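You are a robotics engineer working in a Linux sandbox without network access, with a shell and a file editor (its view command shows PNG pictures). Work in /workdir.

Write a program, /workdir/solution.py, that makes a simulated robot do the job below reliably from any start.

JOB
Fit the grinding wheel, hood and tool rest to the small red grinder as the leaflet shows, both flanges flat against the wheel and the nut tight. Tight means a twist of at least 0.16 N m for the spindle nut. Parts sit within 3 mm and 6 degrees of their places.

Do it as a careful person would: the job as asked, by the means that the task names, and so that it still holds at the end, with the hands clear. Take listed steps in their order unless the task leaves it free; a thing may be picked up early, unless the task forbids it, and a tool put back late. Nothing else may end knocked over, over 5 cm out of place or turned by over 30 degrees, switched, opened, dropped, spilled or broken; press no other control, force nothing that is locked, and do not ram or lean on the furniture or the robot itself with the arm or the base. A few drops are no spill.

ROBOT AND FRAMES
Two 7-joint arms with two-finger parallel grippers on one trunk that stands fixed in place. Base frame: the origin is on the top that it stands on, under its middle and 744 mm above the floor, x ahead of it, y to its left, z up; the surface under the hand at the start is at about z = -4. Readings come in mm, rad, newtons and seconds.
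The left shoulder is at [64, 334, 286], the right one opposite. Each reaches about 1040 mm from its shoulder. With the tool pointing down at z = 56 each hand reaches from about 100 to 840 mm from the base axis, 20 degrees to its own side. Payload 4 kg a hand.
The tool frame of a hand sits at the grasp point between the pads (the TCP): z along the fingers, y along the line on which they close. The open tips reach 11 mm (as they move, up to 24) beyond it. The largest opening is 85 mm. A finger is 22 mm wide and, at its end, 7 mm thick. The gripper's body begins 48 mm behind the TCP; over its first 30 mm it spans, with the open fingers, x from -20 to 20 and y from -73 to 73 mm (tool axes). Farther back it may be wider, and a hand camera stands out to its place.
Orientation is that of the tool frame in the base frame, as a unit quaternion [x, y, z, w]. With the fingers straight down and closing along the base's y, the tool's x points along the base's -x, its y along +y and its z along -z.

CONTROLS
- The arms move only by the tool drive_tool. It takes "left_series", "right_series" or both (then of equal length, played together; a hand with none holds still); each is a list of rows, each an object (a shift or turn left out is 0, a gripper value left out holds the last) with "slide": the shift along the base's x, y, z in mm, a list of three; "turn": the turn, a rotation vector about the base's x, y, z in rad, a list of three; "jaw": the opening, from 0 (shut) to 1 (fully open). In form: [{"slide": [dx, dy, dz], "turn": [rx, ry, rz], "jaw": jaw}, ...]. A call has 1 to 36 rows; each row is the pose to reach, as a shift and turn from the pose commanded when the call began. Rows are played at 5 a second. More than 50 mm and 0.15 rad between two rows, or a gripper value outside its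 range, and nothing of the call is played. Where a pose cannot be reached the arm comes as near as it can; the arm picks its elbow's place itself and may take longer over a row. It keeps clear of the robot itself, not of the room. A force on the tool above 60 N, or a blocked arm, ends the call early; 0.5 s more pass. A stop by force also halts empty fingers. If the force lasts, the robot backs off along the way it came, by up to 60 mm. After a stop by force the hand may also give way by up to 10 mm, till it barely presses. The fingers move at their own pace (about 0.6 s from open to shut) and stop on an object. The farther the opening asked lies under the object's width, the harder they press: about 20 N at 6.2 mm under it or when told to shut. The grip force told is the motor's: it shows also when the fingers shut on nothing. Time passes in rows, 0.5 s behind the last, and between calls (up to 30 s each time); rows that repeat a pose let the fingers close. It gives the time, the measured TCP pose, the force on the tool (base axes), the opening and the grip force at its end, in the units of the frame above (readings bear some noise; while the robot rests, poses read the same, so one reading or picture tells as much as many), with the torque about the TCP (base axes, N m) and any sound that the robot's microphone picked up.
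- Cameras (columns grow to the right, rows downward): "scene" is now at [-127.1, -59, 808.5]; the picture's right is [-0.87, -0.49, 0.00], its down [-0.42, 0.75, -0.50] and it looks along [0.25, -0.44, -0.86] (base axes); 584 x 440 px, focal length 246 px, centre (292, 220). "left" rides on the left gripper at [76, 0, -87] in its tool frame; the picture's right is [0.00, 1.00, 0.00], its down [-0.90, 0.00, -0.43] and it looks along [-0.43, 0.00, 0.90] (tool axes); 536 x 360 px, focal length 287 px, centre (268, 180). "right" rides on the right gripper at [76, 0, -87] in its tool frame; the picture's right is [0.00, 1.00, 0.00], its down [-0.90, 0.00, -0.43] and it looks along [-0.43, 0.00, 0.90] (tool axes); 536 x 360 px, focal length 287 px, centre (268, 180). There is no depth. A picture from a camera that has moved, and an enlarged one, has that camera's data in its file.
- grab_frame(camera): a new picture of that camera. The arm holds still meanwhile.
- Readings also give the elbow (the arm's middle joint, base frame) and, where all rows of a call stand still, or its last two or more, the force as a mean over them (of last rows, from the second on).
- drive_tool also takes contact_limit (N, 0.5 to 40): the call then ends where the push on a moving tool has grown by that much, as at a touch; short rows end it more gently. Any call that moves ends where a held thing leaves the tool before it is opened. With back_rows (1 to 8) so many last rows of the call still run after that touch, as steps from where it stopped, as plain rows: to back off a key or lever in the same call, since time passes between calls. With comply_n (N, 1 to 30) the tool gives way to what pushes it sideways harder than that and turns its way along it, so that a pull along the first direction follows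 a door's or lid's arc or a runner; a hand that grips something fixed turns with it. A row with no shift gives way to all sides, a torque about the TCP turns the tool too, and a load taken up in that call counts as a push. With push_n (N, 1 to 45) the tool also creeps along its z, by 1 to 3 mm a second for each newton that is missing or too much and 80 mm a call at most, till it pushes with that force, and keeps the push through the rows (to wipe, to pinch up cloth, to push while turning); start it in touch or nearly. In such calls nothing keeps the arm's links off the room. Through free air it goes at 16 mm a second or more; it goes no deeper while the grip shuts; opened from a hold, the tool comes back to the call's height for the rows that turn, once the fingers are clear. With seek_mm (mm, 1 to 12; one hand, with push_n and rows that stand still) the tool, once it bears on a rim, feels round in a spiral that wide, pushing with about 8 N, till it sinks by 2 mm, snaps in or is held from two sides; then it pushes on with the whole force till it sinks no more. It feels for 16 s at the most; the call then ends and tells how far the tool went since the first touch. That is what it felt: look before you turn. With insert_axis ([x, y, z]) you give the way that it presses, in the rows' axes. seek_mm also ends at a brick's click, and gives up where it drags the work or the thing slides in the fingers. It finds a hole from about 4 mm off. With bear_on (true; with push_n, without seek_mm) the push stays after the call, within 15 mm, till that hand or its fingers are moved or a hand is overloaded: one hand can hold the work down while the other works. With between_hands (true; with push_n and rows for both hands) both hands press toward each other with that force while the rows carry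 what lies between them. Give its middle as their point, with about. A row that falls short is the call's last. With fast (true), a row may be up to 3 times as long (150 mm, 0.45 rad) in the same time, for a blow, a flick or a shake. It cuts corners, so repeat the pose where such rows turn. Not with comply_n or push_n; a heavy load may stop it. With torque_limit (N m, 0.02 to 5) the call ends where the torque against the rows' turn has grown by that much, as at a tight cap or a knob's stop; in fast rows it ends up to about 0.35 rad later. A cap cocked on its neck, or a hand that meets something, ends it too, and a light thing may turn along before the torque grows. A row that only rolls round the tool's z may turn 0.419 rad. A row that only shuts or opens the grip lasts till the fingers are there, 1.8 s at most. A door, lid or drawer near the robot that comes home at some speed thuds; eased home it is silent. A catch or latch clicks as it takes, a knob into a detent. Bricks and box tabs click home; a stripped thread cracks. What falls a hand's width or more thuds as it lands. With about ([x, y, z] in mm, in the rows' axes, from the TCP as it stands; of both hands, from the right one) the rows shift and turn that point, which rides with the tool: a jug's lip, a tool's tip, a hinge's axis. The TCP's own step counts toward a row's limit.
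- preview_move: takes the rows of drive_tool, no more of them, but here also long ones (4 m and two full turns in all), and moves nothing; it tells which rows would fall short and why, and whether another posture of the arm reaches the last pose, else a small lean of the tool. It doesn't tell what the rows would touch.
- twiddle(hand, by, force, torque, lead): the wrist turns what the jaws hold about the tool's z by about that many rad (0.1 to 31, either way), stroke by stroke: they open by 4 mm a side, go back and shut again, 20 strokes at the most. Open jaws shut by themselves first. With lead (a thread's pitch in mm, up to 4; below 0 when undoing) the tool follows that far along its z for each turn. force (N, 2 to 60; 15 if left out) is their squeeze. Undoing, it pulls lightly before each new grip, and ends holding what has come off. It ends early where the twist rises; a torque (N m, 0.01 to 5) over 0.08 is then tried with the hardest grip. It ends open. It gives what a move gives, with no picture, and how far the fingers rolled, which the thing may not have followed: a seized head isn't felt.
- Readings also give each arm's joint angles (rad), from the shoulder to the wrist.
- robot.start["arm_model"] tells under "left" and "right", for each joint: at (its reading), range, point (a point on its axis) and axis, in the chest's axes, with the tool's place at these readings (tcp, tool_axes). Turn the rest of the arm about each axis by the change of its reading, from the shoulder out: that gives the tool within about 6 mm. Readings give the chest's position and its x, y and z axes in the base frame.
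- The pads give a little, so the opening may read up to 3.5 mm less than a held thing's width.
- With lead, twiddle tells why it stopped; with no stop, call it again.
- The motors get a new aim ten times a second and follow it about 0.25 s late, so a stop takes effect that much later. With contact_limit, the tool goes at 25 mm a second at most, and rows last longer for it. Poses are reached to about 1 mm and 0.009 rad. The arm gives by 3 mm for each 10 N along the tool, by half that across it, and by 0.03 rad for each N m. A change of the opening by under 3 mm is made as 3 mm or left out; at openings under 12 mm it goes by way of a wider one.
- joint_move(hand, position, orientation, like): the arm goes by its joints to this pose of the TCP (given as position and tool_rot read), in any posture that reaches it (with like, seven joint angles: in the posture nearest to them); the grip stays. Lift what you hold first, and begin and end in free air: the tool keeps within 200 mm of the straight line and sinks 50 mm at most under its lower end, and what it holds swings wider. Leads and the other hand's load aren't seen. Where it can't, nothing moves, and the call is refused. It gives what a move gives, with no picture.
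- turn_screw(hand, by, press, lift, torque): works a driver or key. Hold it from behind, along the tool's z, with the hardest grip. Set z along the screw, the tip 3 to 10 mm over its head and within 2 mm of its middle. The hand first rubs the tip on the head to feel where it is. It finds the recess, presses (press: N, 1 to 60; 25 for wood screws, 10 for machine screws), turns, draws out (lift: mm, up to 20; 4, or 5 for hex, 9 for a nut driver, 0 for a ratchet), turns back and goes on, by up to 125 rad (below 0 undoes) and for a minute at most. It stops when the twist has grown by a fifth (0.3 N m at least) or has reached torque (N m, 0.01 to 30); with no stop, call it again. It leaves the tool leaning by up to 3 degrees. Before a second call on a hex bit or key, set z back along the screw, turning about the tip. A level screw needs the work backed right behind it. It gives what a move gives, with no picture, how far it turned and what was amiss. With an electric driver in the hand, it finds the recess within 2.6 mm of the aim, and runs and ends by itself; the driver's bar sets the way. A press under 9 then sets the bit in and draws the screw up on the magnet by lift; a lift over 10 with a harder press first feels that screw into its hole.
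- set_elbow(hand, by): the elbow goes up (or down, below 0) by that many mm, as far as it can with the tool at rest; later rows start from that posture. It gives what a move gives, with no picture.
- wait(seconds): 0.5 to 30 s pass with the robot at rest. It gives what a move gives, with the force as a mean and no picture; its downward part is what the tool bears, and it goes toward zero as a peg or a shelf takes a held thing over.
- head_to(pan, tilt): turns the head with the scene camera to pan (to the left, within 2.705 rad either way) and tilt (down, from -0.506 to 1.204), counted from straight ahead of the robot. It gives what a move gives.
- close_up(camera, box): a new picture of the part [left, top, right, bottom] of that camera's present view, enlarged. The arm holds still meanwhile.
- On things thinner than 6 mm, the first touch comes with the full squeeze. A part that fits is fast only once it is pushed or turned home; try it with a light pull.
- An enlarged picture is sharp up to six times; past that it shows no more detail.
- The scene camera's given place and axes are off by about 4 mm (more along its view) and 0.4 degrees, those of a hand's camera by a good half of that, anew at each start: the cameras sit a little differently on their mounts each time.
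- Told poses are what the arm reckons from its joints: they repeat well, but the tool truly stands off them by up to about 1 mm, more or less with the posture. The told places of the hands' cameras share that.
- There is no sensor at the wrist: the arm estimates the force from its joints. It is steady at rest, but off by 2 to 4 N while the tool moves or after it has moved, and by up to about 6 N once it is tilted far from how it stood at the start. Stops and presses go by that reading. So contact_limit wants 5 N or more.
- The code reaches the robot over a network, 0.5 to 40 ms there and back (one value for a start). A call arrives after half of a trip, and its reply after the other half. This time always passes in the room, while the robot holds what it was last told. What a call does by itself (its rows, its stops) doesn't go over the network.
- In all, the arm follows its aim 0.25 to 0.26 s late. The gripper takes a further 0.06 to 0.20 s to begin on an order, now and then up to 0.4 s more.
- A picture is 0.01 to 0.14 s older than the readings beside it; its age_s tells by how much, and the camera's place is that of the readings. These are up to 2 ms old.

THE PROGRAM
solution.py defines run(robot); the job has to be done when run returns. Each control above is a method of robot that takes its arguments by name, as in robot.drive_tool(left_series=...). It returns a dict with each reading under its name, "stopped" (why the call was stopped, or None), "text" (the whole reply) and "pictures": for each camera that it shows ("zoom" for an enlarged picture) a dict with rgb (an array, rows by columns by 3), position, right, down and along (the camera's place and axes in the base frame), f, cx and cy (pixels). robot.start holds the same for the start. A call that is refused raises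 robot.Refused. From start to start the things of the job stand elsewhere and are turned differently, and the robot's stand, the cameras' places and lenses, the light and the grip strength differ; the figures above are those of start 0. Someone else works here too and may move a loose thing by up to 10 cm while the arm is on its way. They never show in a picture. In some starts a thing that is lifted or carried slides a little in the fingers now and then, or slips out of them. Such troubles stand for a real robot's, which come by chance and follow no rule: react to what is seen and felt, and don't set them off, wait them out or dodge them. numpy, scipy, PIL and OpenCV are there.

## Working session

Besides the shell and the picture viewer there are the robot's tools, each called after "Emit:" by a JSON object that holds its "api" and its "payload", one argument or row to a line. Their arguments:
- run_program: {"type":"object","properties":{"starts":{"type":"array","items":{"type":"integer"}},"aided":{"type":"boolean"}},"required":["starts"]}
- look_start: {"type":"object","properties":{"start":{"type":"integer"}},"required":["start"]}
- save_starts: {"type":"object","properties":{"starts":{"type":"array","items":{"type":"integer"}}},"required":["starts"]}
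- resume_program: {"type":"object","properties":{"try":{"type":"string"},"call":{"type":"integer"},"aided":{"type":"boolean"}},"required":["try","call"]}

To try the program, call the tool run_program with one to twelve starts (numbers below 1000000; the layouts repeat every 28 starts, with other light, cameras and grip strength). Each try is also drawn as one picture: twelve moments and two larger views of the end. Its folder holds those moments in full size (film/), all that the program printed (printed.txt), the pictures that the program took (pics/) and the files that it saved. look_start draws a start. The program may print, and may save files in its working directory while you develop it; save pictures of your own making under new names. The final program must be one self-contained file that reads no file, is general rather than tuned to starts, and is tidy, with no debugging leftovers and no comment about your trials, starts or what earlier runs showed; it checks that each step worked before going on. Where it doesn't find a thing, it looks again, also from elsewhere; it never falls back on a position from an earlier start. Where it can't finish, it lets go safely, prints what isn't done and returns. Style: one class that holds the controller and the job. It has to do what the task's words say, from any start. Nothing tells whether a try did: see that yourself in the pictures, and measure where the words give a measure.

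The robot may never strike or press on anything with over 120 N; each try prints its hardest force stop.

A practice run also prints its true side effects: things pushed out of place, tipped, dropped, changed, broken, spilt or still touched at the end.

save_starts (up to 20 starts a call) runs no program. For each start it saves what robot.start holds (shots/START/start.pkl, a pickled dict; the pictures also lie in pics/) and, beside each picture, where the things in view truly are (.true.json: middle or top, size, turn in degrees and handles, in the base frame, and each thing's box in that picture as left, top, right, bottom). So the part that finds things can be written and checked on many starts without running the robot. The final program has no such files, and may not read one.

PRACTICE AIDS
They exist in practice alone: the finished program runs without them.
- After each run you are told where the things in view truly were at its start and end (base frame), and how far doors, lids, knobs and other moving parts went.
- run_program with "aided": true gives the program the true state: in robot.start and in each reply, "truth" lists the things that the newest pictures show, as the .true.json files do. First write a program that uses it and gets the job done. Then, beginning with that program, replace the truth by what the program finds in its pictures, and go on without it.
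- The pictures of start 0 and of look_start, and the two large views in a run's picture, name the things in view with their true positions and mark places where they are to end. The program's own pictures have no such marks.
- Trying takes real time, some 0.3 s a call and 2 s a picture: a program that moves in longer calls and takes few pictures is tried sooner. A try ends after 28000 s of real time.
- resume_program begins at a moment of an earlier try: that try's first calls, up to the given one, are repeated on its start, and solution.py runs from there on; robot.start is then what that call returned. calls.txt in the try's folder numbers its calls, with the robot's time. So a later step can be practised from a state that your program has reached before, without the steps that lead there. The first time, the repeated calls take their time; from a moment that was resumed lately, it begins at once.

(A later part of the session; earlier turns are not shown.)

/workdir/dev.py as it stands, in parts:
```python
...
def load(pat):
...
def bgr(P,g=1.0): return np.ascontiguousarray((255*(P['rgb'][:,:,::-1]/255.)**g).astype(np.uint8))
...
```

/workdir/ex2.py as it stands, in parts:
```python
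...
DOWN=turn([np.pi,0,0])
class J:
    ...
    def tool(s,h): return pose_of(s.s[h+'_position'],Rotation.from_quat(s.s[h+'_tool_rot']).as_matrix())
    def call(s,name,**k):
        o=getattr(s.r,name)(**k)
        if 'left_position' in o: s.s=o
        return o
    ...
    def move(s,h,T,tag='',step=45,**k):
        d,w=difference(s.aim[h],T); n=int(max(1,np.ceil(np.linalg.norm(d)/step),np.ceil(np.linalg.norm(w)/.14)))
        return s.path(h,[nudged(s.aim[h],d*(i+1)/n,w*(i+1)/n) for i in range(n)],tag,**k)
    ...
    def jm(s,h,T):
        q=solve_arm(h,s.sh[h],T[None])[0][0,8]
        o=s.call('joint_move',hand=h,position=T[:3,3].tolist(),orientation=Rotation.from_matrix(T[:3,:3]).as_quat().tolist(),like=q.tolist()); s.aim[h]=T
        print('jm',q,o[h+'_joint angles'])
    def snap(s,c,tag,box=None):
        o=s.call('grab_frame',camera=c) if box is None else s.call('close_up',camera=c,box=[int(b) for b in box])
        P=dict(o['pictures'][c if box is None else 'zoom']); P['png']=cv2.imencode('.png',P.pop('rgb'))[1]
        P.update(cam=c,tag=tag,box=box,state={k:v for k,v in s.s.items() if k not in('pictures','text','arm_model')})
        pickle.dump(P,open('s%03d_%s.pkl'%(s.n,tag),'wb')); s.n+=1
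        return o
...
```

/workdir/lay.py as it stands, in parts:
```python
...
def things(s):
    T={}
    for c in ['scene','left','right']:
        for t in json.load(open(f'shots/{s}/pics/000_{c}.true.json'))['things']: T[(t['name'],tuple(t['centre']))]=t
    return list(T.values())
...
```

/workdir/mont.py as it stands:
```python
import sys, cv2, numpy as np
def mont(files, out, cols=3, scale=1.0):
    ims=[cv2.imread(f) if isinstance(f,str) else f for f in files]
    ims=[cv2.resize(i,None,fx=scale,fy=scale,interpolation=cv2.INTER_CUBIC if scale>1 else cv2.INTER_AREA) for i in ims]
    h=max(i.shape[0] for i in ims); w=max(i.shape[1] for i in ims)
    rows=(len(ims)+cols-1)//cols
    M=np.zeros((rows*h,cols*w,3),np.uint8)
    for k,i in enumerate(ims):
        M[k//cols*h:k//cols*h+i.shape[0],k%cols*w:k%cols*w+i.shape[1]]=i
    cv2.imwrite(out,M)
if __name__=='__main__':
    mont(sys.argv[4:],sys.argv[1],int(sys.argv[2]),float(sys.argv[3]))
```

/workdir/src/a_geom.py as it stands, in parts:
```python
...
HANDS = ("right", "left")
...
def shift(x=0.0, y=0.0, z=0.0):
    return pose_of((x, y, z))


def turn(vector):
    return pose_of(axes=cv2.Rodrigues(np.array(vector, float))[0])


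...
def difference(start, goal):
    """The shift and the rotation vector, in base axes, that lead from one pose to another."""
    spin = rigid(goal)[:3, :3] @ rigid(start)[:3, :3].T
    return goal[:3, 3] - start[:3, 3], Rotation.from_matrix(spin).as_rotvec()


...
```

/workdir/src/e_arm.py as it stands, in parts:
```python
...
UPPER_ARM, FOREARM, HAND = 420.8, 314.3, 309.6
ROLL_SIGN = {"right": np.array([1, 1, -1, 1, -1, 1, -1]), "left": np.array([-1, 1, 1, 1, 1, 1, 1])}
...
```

Emit:
{"api": "run_program", "payload": {
  "starts": [0,2,7,9,17,20]
}}

```text
start 0: the program ran to its end; ended at 7 s after 31 calls; force stops 0; side effects: none; picture: runs/016_start0/film.png
truly, at the start (base frame, mm): wheel flange middle [112.0, -633.0, 28.0], turned 147.0 degrees; grinding wheel middle [9.0, -794.0, 66.0], turned -33.0 degrees; wheel flange middle [60.0, -714.0, 28.0], turned -33.0 degrees; tool rest middle [340.0, -305.0, 24.0], turned 15.0 degrees; wheel hood middle [125.0, -164.0, 65.0], turned -79.0 degrees; spindle nut middle [38.0, -749.0, 21.0], turned -33.0 degrees; leaflet middle [504.0, -497.0, 126.0], turned -100.0 degrees; burnt clutch shoe middle [369.0, 4.0, 6.0], turned -88.0 degrees; burnt clutch shoe middle [375.0, 79.0, 6.0], turned -95.0 degrees; relined clutch shoe middle [382.0, 152.0, 5.0], turned -108.0 degrees; relined clutch shoe middle [224.0, 15.0, 5.0], turned -99.0 degrees; relined clutch shoe middle [230.0, 89.0, 5.0], turned -90.0 degrees; knurled nut middle [397.0, 223.0, 2.0], turned -95.0 degrees
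truly, at the end (base frame, mm): wheel flange middle [112.0, -633.0, 28.0], turned 147.0 degrees; grinding wheel middle [9.0, -794.0, 66.0], turned -33.0 degrees; wheel flange middle [60.0, -714.0, 28.0], turned -33.0 degrees; tool rest middle [340.0, -305.0, 24.0], turned 15.0 degrees; wheel hood middle [125.0, -164.0, 65.0], turned -79.0 degrees; spindle nut middle [38.0, -749.0, 21.0], turned -33.0 degrees; leaflet middle [504.0, -497.0, 126.0], turned -100.0 degrees; burnt clutch shoe middle [369.0, 4.0, 6.0], turned -88.0 degrees; burnt clutch shoe middle [375.0, 79.0, 6.0], turned -95.0 degrees; relined clutch shoe middle [382.0, 152.0, 5.0], turned -108.0 degrees; relined clutch shoe middle [224.0, 15.0, 5.0], turned -99.0 degrees; relined clutch shoe middle [230.0, 89.0, 5.0], turned -90.0 degrees; knurled nut middle [397.0, 223.0, 2.0], turned -95.0 degrees
 would meet the other arm; short by 11.0 mm and 0.07 rad; another posture of the arm reaches the last pose)
150 20 2.7 0.4  right hand would fall short: row 1, 2, 3 (row 1: the arm would meet the other arm; short by 11.0 mm and 0.07 rad; another posture of the arm reaches the last pose)
150 20 1.57 0.4  right hand would fall short: row 1, 2, 3 (row 1: the arm would meet the other arm; short by 11.0 mm and 0.07 rad; another posture of the arm reaches the last pose)
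110 20 1.57 0.55  right hand would fall short: row 1, 2, 3 (row 1: the arm would meet the other arm; short by 11.0 mm and 0.07 rad; another posture of the arm reaches the last pose)
200 150 0 0  right hand would fall short: row 1, 2, 3 (row 1: the arm would meet the other arm; short by 11.0 mm and 0.07 rad; another posture of the arm reaches the last pose)
160 200 0 0  right hand would fall short: row 1, 2, 3 (row 1: the arm would meet the other arm; short by 11.0 mm and 0.07 rad; another posture of the arm reaches the last pose)
130 250 0 0  right hand would fall short: row 1, 2, 3 (row 1: the arm would meet the other arm; short by 11.0 mm and 0.07 rad; another posture of the arm reaches the last pose)
200 150 2.7 0  right hand would fall short: row 1, 2, 3 (row 1: the arm would meet the other arm; short by 11.0 mm and 0.07 rad; another posture of the arm reaches the last pose)
160 250 2.7 0  right hand would fall short: row 1, 2, 3 (row 1: the arm would meet the other arm; short by 11.0 mm and 0.07 rad; another posture of the arm reaches the last pose)
150 400 0 0  right hand would fall short: row 1, 2, 3 (row 1: the arm would meet the other arm; short by 11.0 mm and 0.07 rad; another posture of the arm reaches the last pose)
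100 450 0 0  right hand would fall short: row 1, 2, 3 (row 1: the arm would meet the other arm; short by 11.0 mm and 0.07 rad; another posture of the arm reaches the last pose)
200 500 0 0  right hand would fall short: row 1, 2, 3 (row 1: the arm would meet the other arm; short by 11.0 mm and 0.07 rad; another posture of the arm reaches the last pose)
300 530 0 0  right hand would fall short: row 1, 2, 3 (row 1: the arm would meet the other arm; short by 11.0 mm and 0.07 rad; another posture of the arm reaches the last pose)
750 20 0 0  right hand would fall short: row 1, 2, 3 (row 1: the arm would meet the other arm; short by 11.0 mm and 0.07 rad; no clear posture reaches the last pose from here; it does with the tool turned by [0.0, -0.262, 0.0] rad about the base axes)

start 2: the program ran to its end; ended at 7 s after 8 calls; force stops 0; side effects: none; picture: runs/016_start2/film.png
truly, at the start (base frame, mm): spacer collar middle [265.0, -326.0, 18.0], turned 51.0 degrees; wheel flange middle [298.0, -352.0, 31.0], turned -129.0 degrees; reducing bush middle [334.0, -381.0, 17.0], turned 51.0 degrees; grinding wheel middle [449.0, -472.0, 68.0], turned 51.0 degrees; wheel flange middle [374.0, -413.0, 31.0], turned 51.0 degrees; tool rest middle [255.0, 76.0, 27.0], turned 19.0 degrees; wheel hood middle [8.0, 138.0, 68.0], turned -46.0 degrees; spindle nut middle [407.0, -439.0, 24.0], turned 51.0 degrees; leaflet middle [512.0, -132.0, 126.0], turned -55.0 degrees; wheel rack middle [361.0, -402.0, 13.0], turned -39.0 degrees
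truly, at the end (base frame, mm): spacer collar middle [265.0, -326.0, 18.0], turned 51.0 degrees; wheel flange middle [298.0, -352.0, 31.0], turned -129.0 degrees; reducing bush middle [334.0, -381.0, 17.0], turned 51.0 degrees; grinding wheel middle [449.0, -472.0, 68.0], turned 51.0 degrees; wheel flange middle [374.0, -413.0, 31.0], turned 51.0 degrees; tool rest middle [255.0, 76.0, 27.0], turned 19.0 degrees; spindle nut middle [407.0, -439.0, 24.0], turned 51.0 degrees; leaflet middle [512.0, -132.0, 126.0], turned -55.0 degrees; wheel rack middle [361.0, -402.0, 13.0], turned -39.0 degrees

start 7: the program ran to its end; ended at 7 s after 8 calls; force stops 0; side effects: none; picture: runs/016_start7/film.png
truly, at the start (base frame, mm): spacer collar middle [186.0, 3.0, 20.0], turned 18.0 degrees; wheel flange middle [198.0, -36.0, 32.0], turned -162.0 degrees; grinding wheel middle [256.0, -216.0, 69.0], turned 18.0 degrees; wheel flange middle [227.0, -127.0, 32.0], turned 18.0 degrees; tool rest middle [242.0, 381.0, 28.0], turned -167.0 degrees; wheel hood middle [305.0, 496.0, 68.0], turned -71.0 degrees; spindle nut middle [240.0, -166.0, 25.0], turned 18.0 degrees; leaflet middle [518.0, 66.0, 134.0], turned -87.0 degrees; wheel rack middle [222.0, -111.0, 15.0], turned -72.0 degrees; peg holder middle [378.0, 466.0, 16.0], turned -71.0 degrees; burnt clutch shoe middle [341.0, 633.0, 9.0], turned -83.0 degrees; burnt clutch shoe middle [341.0, 708.0, 9.0], turned -90.0 degrees; relined clutch shoe middle [341.0, 782.0, 9.0], turned -103.0 degrees
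truly, at the end (base frame, mm): spacer collar middle [186.0, 3.0, 20.0], turned 18.0 degrees; wheel flange middle [198.0, -36.0, 32.0], turned -162.0 degrees; reducing bush middle [212.0, -79.0, 18.0], turned 18.0 degrees; grinding wheel middle [256.0, -216.0, 69.0], turned 18.0 degrees; wheel flange middle [227.0, -127.0, 32.0], turned 18.0 degrees; wheel hood middle [305.0, 496.0, 68.0], turned -71.0 degrees; spindle nut middle [240.0, -166.0, 25.0], turned 18.0 degrees; leaflet middle [518.0, 66.0, 134.0], turned -87.0 degrees; wheel rack middle [222.0, -111.0, 15.0], turned -72.0 degrees; peg holder middle [378.0, 466.0, 16.0], turned -71.0 degrees; burnt clutch shoe middle [341.0, 633.0, 9.0], turned -83.0 degrees; burnt clutch shoe middle [341.0, 708.0, 9.0], turned -90.0 degrees; relined clutch shoe middle [341.0, 782.0, 9.0], turned -103.0 degrees

start 9: the program ran to its end; ended at 7 s after 8 calls; force stops 0; side effects: none; picture: runs/016_start9/film.png
truly, at the start (base frame, mm): wheel flange middle [189.0, -35.0, 27.0], turned 152.0 degrees; grinding wheel middle [103.0, -200.0, 63.0], turned -28.0 degrees; tool rest middle [566.0, 298.0, 23.0], turned 112.0 degrees; wheel hood middle [499.0, 482.0, 63.0], turned -159.0 degrees; spindle nut middle [127.0, -154.0, 20.0], turned -28.0 degrees; peg holder middle [471.0, 409.0, 11.0], turned -159.0 degrees; leaflet middle [547.0, 23.0, 118.0], turned -122.0 degrees; relined clutch shoe middle [595.0, 548.0, 5.0], turned -135.0 degrees
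truly, at the end (base frame, mm): spacer collar middle [208.0, 0.0, 15.0], turned -28.0 degrees; wheel flange middle [189.0, -35.0, 27.0], turned 152.0 degrees; reducing bush middle [168.0, -75.0, 14.0], turned -28.0 degrees; grinding wheel middle [103.0, -200.0, 63.0], turned -28.0 degrees; wheel flange middle [145.0, -119.0, 27.0], turned -28.0 degrees; tool rest middle [566.0, 298.0, 23.0], turned 112.0 degrees; wheel hood middle [499.0, 482.0, 63.0], turned -159.0 degrees; spindle nut middle [127.0, -154.0, 20.0], turned -28.0 degrees; peg holder middle [471.0, 409.0, 11.0], turned -159.0 degrees; leaflet middle [547.0, 23.0, 118.0], turned -122.0 degrees; relined clutch shoe middle [595.0, 548.0, 5.0], turned -135.0 degrees

start 17: the program ran to its end; ended at 7 s after 8 calls; force stops 0; side effects: none; picture: runs/016_start17/film.png
truly, at the start (base frame, mm): spacer collar middle [234.0, 40.0, 15.0], turned -32.0 degrees; wheel flange middle [211.0, 5.0, 27.0], turned 148.0 degrees; grinding wheel middle [107.0, -159.0, 65.0], turned -32.0 degrees; wheel flange middle [158.0, -78.0, 27.0], turned -32.0 degrees; tool rest middle [518.0, 294.0, 23.0], turned -59.0 degrees; wheel hood middle [413.0, 545.0, 65.0], turned -117.0 degrees; spindle nut middle [136.0, -113.0, 20.0], turned -32.0 degrees; leaflet middle [457.0, -86.0, 131.0], turned -131.0 degrees; peg holder middle [442.0, 470.0, 11.0], turned -117.0 degrees; wheel rack middle [168.0, -63.0, 10.0], turned -122.0 degrees
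truly, at the end (base frame, mm): spacer collar middle [234.0, 40.0, 15.0], turned -32.0 degrees; wheel flange middle [211.0, 5.0, 27.0], turned 148.0 degrees; reducing bush middle [186.0, -34.0, 13.0], turned -32.0 degrees; grinding wheel middle [107.0, -159.0, 65.0], turned -32.0 degrees; wheel flange middle [158.0, -78.0, 27.0], turned -32.0 degrees; tool rest middle [518.0, 294.0, 23.0], turned -59.0 degrees; wheel hood middle [413.0, 545.0, 65.0], turned -117.0 degrees; spindle nut middle [136.0, -113.0, 20.0], turned -32.0 degrees; leaflet middle [457.0, -86.0, 131.0], turned -131.0 degrees; peg holder middle [442.0, 470.0, 11.0], turned -117.0 degrees; wheel rack middle [168.0, -63.0, 10.0], turned -122.0 degrees

start 20: the program ran to its end; ended at 6 s after 8 calls; force stops 0; side effects: none; picture: runs/016_start20/film.png
truly, at the start (base frame, mm): spacer collar middle [555.0, -459.0, 14.0], turned 46.0 degrees; wheel flange middle [584.0, -487.0, 26.0], turned -134.0 degrees; reducing bush middle [617.0, -519.0, 12.0], turned 46.0 degrees; grinding wheel middle [719.0, -619.0, 62.0], turned 46.0 degrees; wheel flange middle [653.0, -554.0, 26.0], turned 46.0 degrees; tool rest middle [369.0, -161.0, 22.0], turned -83.0 degrees; wheel hood middle [129.0, -163.0, 62.0], turned -35.0 degrees; spindle nut middle [682.0, -582.0, 19.0], turned 46.0 degrees; burnt clutch shoe middle [252.0, 70.0, 3.0], turned -45.0 degrees
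truly, at the end (base frame, mm): spacer collar middle [555.0, -459.0, 14.0], turned 46.0 degrees; wheel flange middle [584.0, -487.0, 26.0], turned -134.0 degrees; reducing bush middle [617.0, -519.0, 12.0], turned 46.0 degrees; grinding wheel middle [719.0, -619.0, 62.0], turned 46.0 degrees; wheel flange middle [653.0, -554.0, 26.0], turned 46.0 degrees; tool rest middle [369.0, -161.0, 22.0], turned -83.0 degrees; wheel hood middle [129.0, -163.0, 62.0], turned -35.0 degrees; spindle nut middle [682.0, -582.0, 19.0], turned 46.0 degrees; burnt clutch shoe middle [252.0, 70.0, 3.0], turned -45.0 degrees
```

```bash
cd /workdir && python - <<'E'
from dev import *
ims=[]
for s in (0,2,7,9,17,20):
    L=load(f'runs/016_start{s}/s*.pkl'); ims+=[cv2.resize(bgr(P,.8),(440,330),interpolation=cv2.INTER_AREA) for P in L]
mont(ims[:20],'tmp/m.png',4,1)
E
```

```text
(no output)
```

View /workdir/tmp/m.png

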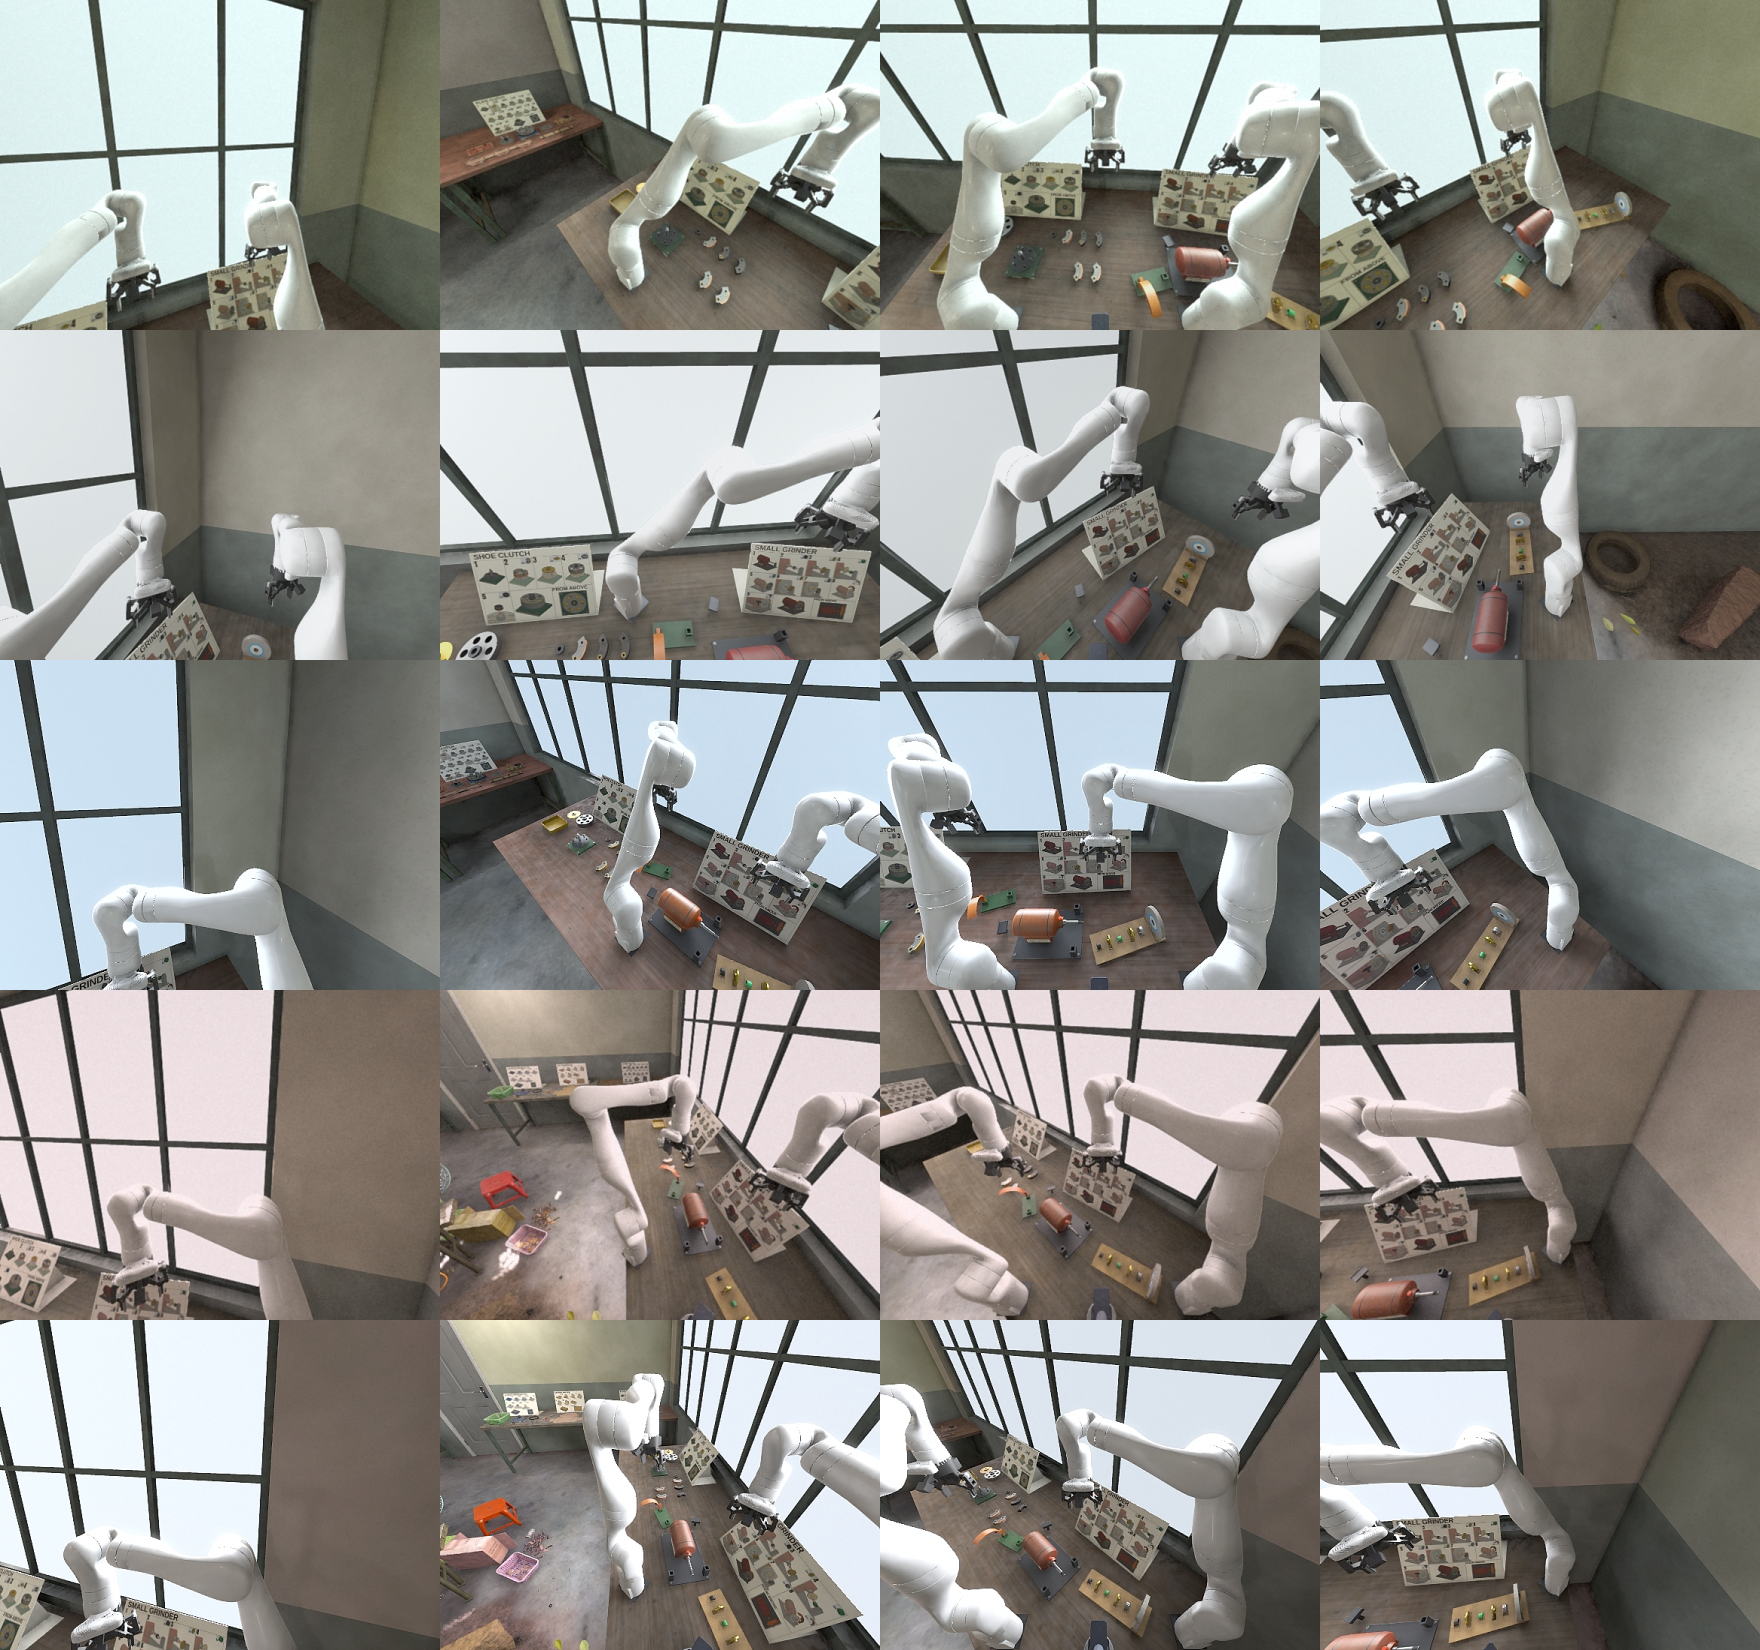

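```bash
cd /workdir && cat > ex1.py <<'E'
def run(robot):
    j=J(robot)
    def jm(h,T,q):
        t=j.s['time_s']
        try:
            o=j.call('joint_move',hand=h,position=T[:3,3].tolist(),orientation=Rotation.from_matrix(T[:3,:3]).as_quat().tolist(),like=list(map(float,q))); j.aim[h]=T
            print('jm',round(o['time_s']-t,1),np.array(q),o[h+'_joint angles'],difference(T,j.tool(h))[0],o['stopped'])
        except robot.Refused as e: print('refused',e)
    for h in HANDS:
        d=j.aim[h][:3,3]-j.sh[h]; az=np.arctan2(d[1],d[0])
        T=shift(*j.sh[h])@turn(az*Z)@shift(z=UPPER_ARM)@turn(.3*Y)@shift(z=FOREARM)@turn(1.8*Y)@shift(z=HAND)@turn(np.pi*Z)
        jm(h,T,np.array([az,0,0,.3,0,1.8,0])*ROLL_SIGN[h])
    h='right'; T=shift(380,-330,400)@DOWN; jm(h,T,[0,0,0,1.5,0,1.6,0])
    for r,z,yaw,lean in [(250,20,0,0),(230,20,0,0),(150,20,0,.4),(120,20,0,.5),(100,20,0,.6),(80,20,0,.7),(250,20,3.1,0),(200,20,2.7,.2),(150,20,2.7,.4),(120,20,2.7,.5),(150,20,1.57,.4),(110,20,1.57,.55),(200,150,0,0),(160,200,0,0),(130,250,0,0),(200,150,2.7,0),(160,250,2.7,0),(150,400,0,0),(750,20,0,0)]:
        T=shift(60+r,-330,z)@turn([0,lean,0])@turn([0,0,yaw])@DOWN
        rows=[]
        for p in (shift(400,-330,z)@turn([0,0,yaw])@DOWN,T):
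            d,w=difference(j.aim[h],p); rows.append(dict(slide=d.tolist(),turn=w.tolist()))
        o=robot.preview_move(right_series=rows); print(r,z,yaw,lean,list(o) if r==230 else '',o['text'][:150].replace('\n','|'))
    T=shift(300,-150,330)@turn([0,0,.3])@turn([0,.5,0])@DOWN; j.move(h,T,'look'); j.snap(h,'trunk')
    T=shift(280,-20,330)@turn([0,0,0])@turn([0,.1,0])@DOWN; j.move(h,T,'look'); j.snap(h,'trunk'); j.snap('left','park')
E
cat src/a_geom.py src/e_arm.py ex2.py ex1.py > solution.py
```

```text
(no output)
```

Emit:
{"api": "run_program", "payload": {
  "starts": [2]
}}

```text
start 2: the program ran to its end; ended at 23 s after 27 calls; force stops 0; side effects: none; picture: runs/017_start2/film.png
truly, at the start (base frame, mm): spacer collar middle [265.0, -326.0, 18.0], turned 51.0 degrees; wheel flange middle [298.0, -352.0, 31.0], turned -129.0 degrees; reducing bush middle [334.0, -381.0, 17.0], turned 51.0 degrees; grinding wheel middle [449.0, -472.0, 68.0], turned 51.0 degrees; wheel flange middle [374.0, -413.0, 31.0], turned 51.0 degrees; tool rest middle [255.0, 76.0, 27.0], turned 19.0 degrees; wheel hood middle [8.0, 138.0, 68.0], turned -46.0 degrees; spindle nut middle [407.0, -439.0, 24.0], turned 51.0 degrees; leaflet middle [512.0, -132.0, 126.0], turned -55.0 degrees; wheel rack middle [361.0, -402.0, 13.0], turned -39.0 degrees
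truly, at the end (base frame, mm): spacer collar middle [265.0, -326.0, 18.0], turned 51.0 degrees; wheel flange middle [298.0, -352.0, 31.0], turned -129.0 degrees; reducing bush middle [334.0, -381.0, 17.0], turned 51.0 degrees; grinding wheel middle [449.0, -472.0, 68.0], turned 51.0 degrees; wheel flange middle [374.0, -413.0, 31.0], turned 51.0 degrees; tool rest middle [255.0, 76.0, 27.0], turned 19.0 degrees; wheel hood middle [8.0, 138.0, 68.0], turned -46.0 degrees; spindle nut middle [407.0, -439.0, 24.0], turned 51.0 degrees; leaflet middle [512.0, -132.0, 126.0], turned -55.0 degrees; peg holder middle [89.0, 141.0, 14.0], turned -46.0 degrees
jm 7.8 [-0.55  0.   -0.    0.3  -0.    1.8  -0.  ] [-0.3, -0.002, 0.262, 0.297, -0.007, 1.808, 0.005] [ 0.49 -0.62 -0.66] None
jm 7.4 [0.8 0.  0.  0.3 0.  1.8 0. ] [0.836, 0.009, 0.056, 0.281, -0.021, 1.815, 0.003] [0.37 0.09 0.04] None
jm 3.9 [0.  0.  0.  1.5 0.  1.6 0. ] [-0.031, 0.014, -0.028, 1.546, 0.0, 1.581, 0.007] [-0.2  0.3  0. ] None
250 20 0 0  every row is in reach
230 20 0 0 ['stopped', 'text', 'every row is in reach', 'pictures'] every row is in reach
150 20 0 0.4  every row is in reach
120 20 0 0.5  every row is in reach
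100 20 0 0.6  every row is in reach
80 20 0 0.7  every row is in reach
250 20 3.1 0  every row is in reach
200 20 2.7 0.2  every row is in reach
150 20 2.7 0.4  every row is in reach
120 20 2.7 0.5  every row is in reach
150 20 1.57 0.4  every row is in reach
110 20 1.57 0.55  every row is in reach
200 150 0 0  every row is in reach
160 200 0 0  every row is in reach
130 250 0 0  every row is in reach
200 150 2.7 0  every row is in reach
160 250 2.7 0  every row is in reach
150 400 0 0  every row is in reach
750 20 0 0  right hand would fall short: row 2 (row 2: joint 4 at its end (1 is at the shoulder); short by 14.0 mm and 0.0 rad; no clear posture reaches the last 
look 20.8 at [ 299.5 -149.7  329.8] e [-0.5  0.3 -0.2] [-2.  0. -1.] F [-1.5 -2.3  0.4] T [ 0.25 -0.18 -0.15] w 85.2 0.0  
look 22.9 at [280.  -21.  330.3] e [ 0.  -1.   0.3] [ 6.  0. -0.] F [ 0.1 -1.5  2.1] T [ 0.17 -0.03 -0.12] w 85.2 0.0
```

```bash
cd /workdir && head -14 runs/017_start2/printed.txt; python - <<'E'
from dev import *
L=load('runs/017_start2/s*.pkl'); F=sorted(glob.glob('runs/017_start2/film/*')); print(F[-3:])
mont([bgr(P,.8) for P in L]+[cv2.resize(cv2.imread(f),(536,360)) for f in F[-3:]],'tmp/m.png',3,1)
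E
```

```text
jm 7.8 [-0.55  0.   -0.    0.3  -0.    1.8  -0.  ] [-0.3, -0.002, 0.262, 0.297, -0.007, 1.808, 0.005] [ 0.49 -0.62 -0.66] None
jm 7.4 [0.8 0.  0.  0.3 0.  1.8 0. ] [0.836, 0.009, 0.056, 0.281, -0.021, 1.815, 0.003] [0.37 0.09 0.04] None
jm 3.9 [0.  0.  0.  1.5 0.  1.6 0. ] [-0.031, 0.014, -0.028, 1.546, 0.0, 1.581, 0.007] [-0.2  0.3  0. ] None
250 20 0 0  every row is in reach
230 20 0 0 ['stopped', 'text', 'every row is in reach', 'pictures'] every row is in reach
150 20 0 0.4  every row is in reach
120 20 0 0.5  every row is in reach
100 20 0 0.6  every row is in reach
80 20 0 0.7  every row is in reach
250 20 3.1 0  every row is in reach
200 20 2.7 0.2  every row is in reach
150 20 2.7 0.4  every row is in reach
120 20 2.7 0.5  every row is in reach
150 20 1.57 0.4  every row is in reach
['runs/017_start2/film/09_21s.png', 'runs/017_start2/film/10_23s.png', 'runs/017_start2/film/11_23s.png']
```

View /workdir/tmp/m.png

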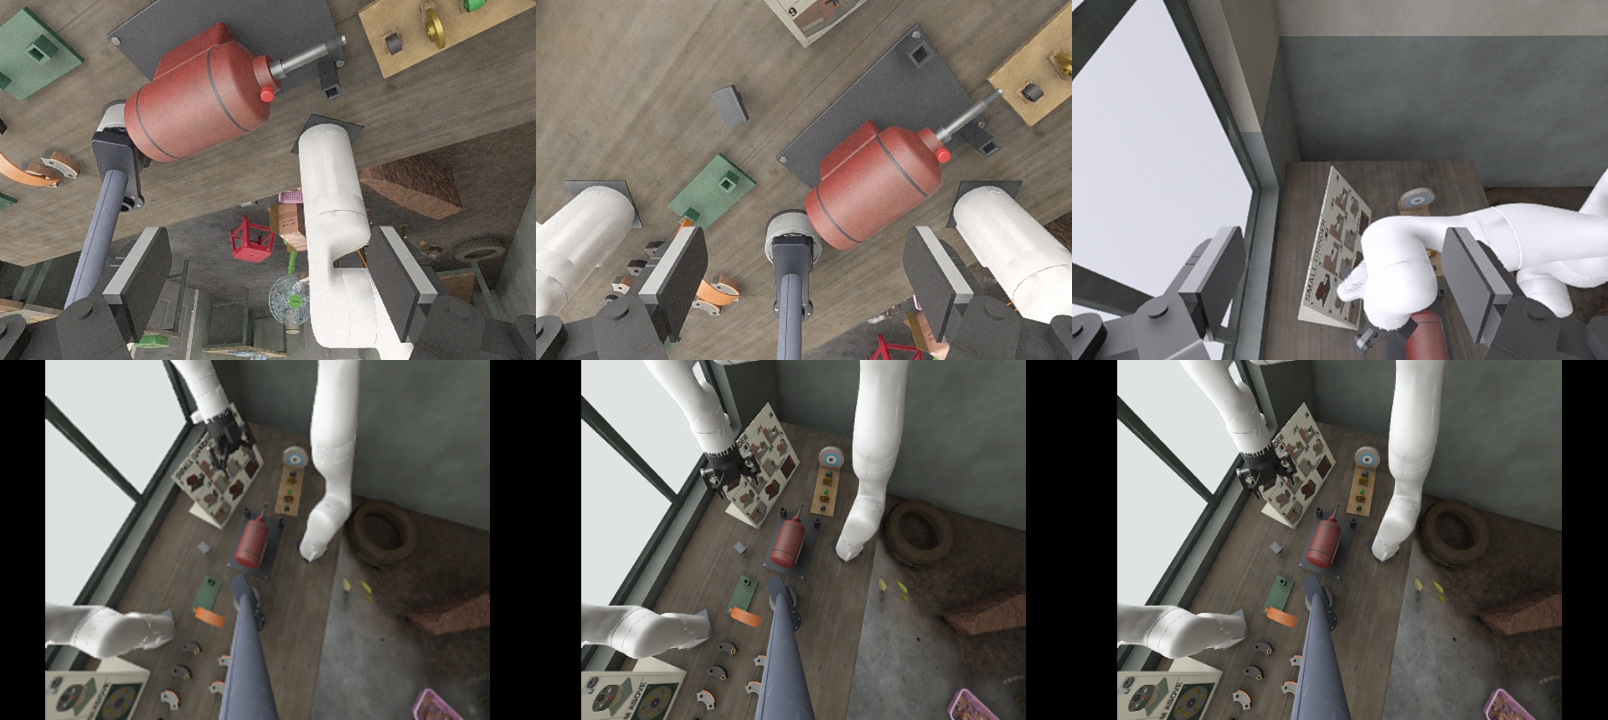

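```bash
cd /workdir && df -h . | tail -1 && python - <<'E'
import pickle,numpy as np,json
from lay import things
for s in (0,9):
    st=pickle.load(open(f'shots/{s}/start.pkl','rb')); m=st['arm_model']['right']; print(str(m)[:520], st['chest position'])
for s in range(28):
    T=things(s); k=[t['size'][0]/125 for t in T if t['name']=='grinding wheel']
    print(s,np.round(k,2),[(t['size'],t['foot_top_z'][0]) for t in T if t['name']=='leaflet'],end='; ')
E
ls runs/017_start2/pics; cat runs/017_start2/pics/001*.json | head -c 600
```

```text
/dev/vda        252G  1.6G   80G   2% /
{'at': [0.22375, 0.35587, 0.8868, 1.44339, -0.27541, 1.46992, -2.48238], 'range': [[-3.05433, 3.05433], [-2.19911, 2.19911], [-3.05433, 3.05433], [0.03491, 2.53073], [-3.05433, 3.05433], [-2.04204, 2.04204], [-3.05433, 3.05433]], 'point': [[60.0, -330.0, -128.3], [61.2, -335.2, 0.0], [134.1, -325.2, 197.2], [209.2, -304.0, 392.7], [376.8, -426.1, 370.3], [460.2, -490.5, 359.8], [460.5, -490.4, 192.3]], 'axis': [[0.0, 0.0, 1.0], [-0.2218, 0.9751, 0.0], [-0.3398, -0.0773, -0.9373], [0.5683, 0.7773, -0.2701], [-0.7865 [0.0, 0.0, 285.9]
{'at': [0.81681, 0.33441, 0.03194, 1.22487, -0.00977, 1.58301, 2.35462], 'range': [[-3.05433, 3.05433], [-2.19911, 2.19911], [-3.05433, 3.05433], [0.03491, 2.53073], [-3.05433, 3.05433], [-2.04204, 2.04204], [-3.05433, 3.05433]], 'point': [[60.0, -330.0, -128.3], [63.9, -333.7, 0.0], [115.8, -287.7, 198.8], [158.6, -232.9, 397.4], [301.2, -80.8, 399.8], [375.9, -5.7, 401.0], [375.8, -5.7, 233.6]], 'axis': [[0.0, 0.0, 1.0], [-0.729, 0.6845, 0.0], [-0.2247, -0.2393, -0.9446], [-0.708, 0.7062, -0.0105], [-0.7061, -0.7 [0.1, -0.0, 285.8]
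0 [0.97] [([414.0, 190.0, 261.0], -4.0)]; 1 [0.94] []; 2 [0.98] [([405.0, 186.0, 256.0], -2.0)]; 3 [0.98] [([442.0, 203.0, 279.0], -4.0)]; 4 [1.02] [([450.0, 206.0, 284.0], 0.0)]; 5 [0.97] [([398.0, 183.0, 252.0], -3.0)]; 6 [0.92] [([413.0, 189.0, 261.0], -8.0), ([413.0, 189.0, 261.0], -8.0)]; 7 [0.95] [([424.0, 194.0, 268.0], 0.0)]; 8 [0.97] [([409.0, 188.0, 258.0], -8.0)]; 9 [0.94] [([389.0, 179.0, 246.0], -5.0)]; 10 [0.95] []; 11 [0.97] [([435.0, 199.0, 275.0], -8.0)]; 12 [0.96] [([411.0, 188.0, 259.0], 0.0)]; 13 [0.97] [([407.0, 187.0, 257.0], -6.0)]; 14 [0.99] [([443.0, 203.0, 280.0], -1.0)]; 15 [0.96] []; 16 [0.94] [([418.0, 192.0, 264.0], -3.0)]; 17 [0.98] [([434.0, 199.0, 274.0], -6.0)]; 18 [0.97] [([424.0, 194.0, 268.0], -2.0)]; 19 [0.94] []; 20 [0.95] []; 21 [0.98] [([440.0, 202.0, 278.0], -9.0)]; 22 [0.93] [([415.0, 190.0, 262.0], -5.0)]; 23 [0.95] [([429.0, 197.0, 271.0], -6.0)]; 24 [0.97] [([454.0, 208.0, 287.0], -2.0), ([454.0, 208.0, 287.0], -2.0)]; 25 [0.99] []; 26 [0.95] [([393.0, 180.0, 248.0], -2.0)]; 27 [0.95] []; 000_left.json
000_left.png
000_right.json
000_right.png
000_scene.json
000_scene.png
027_right.json
027_right.png
029_right.json
029_right.png
030_left.json
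030_left.pngcat: 'runs/017_start2/pics/001*.json': No such file or directory
```

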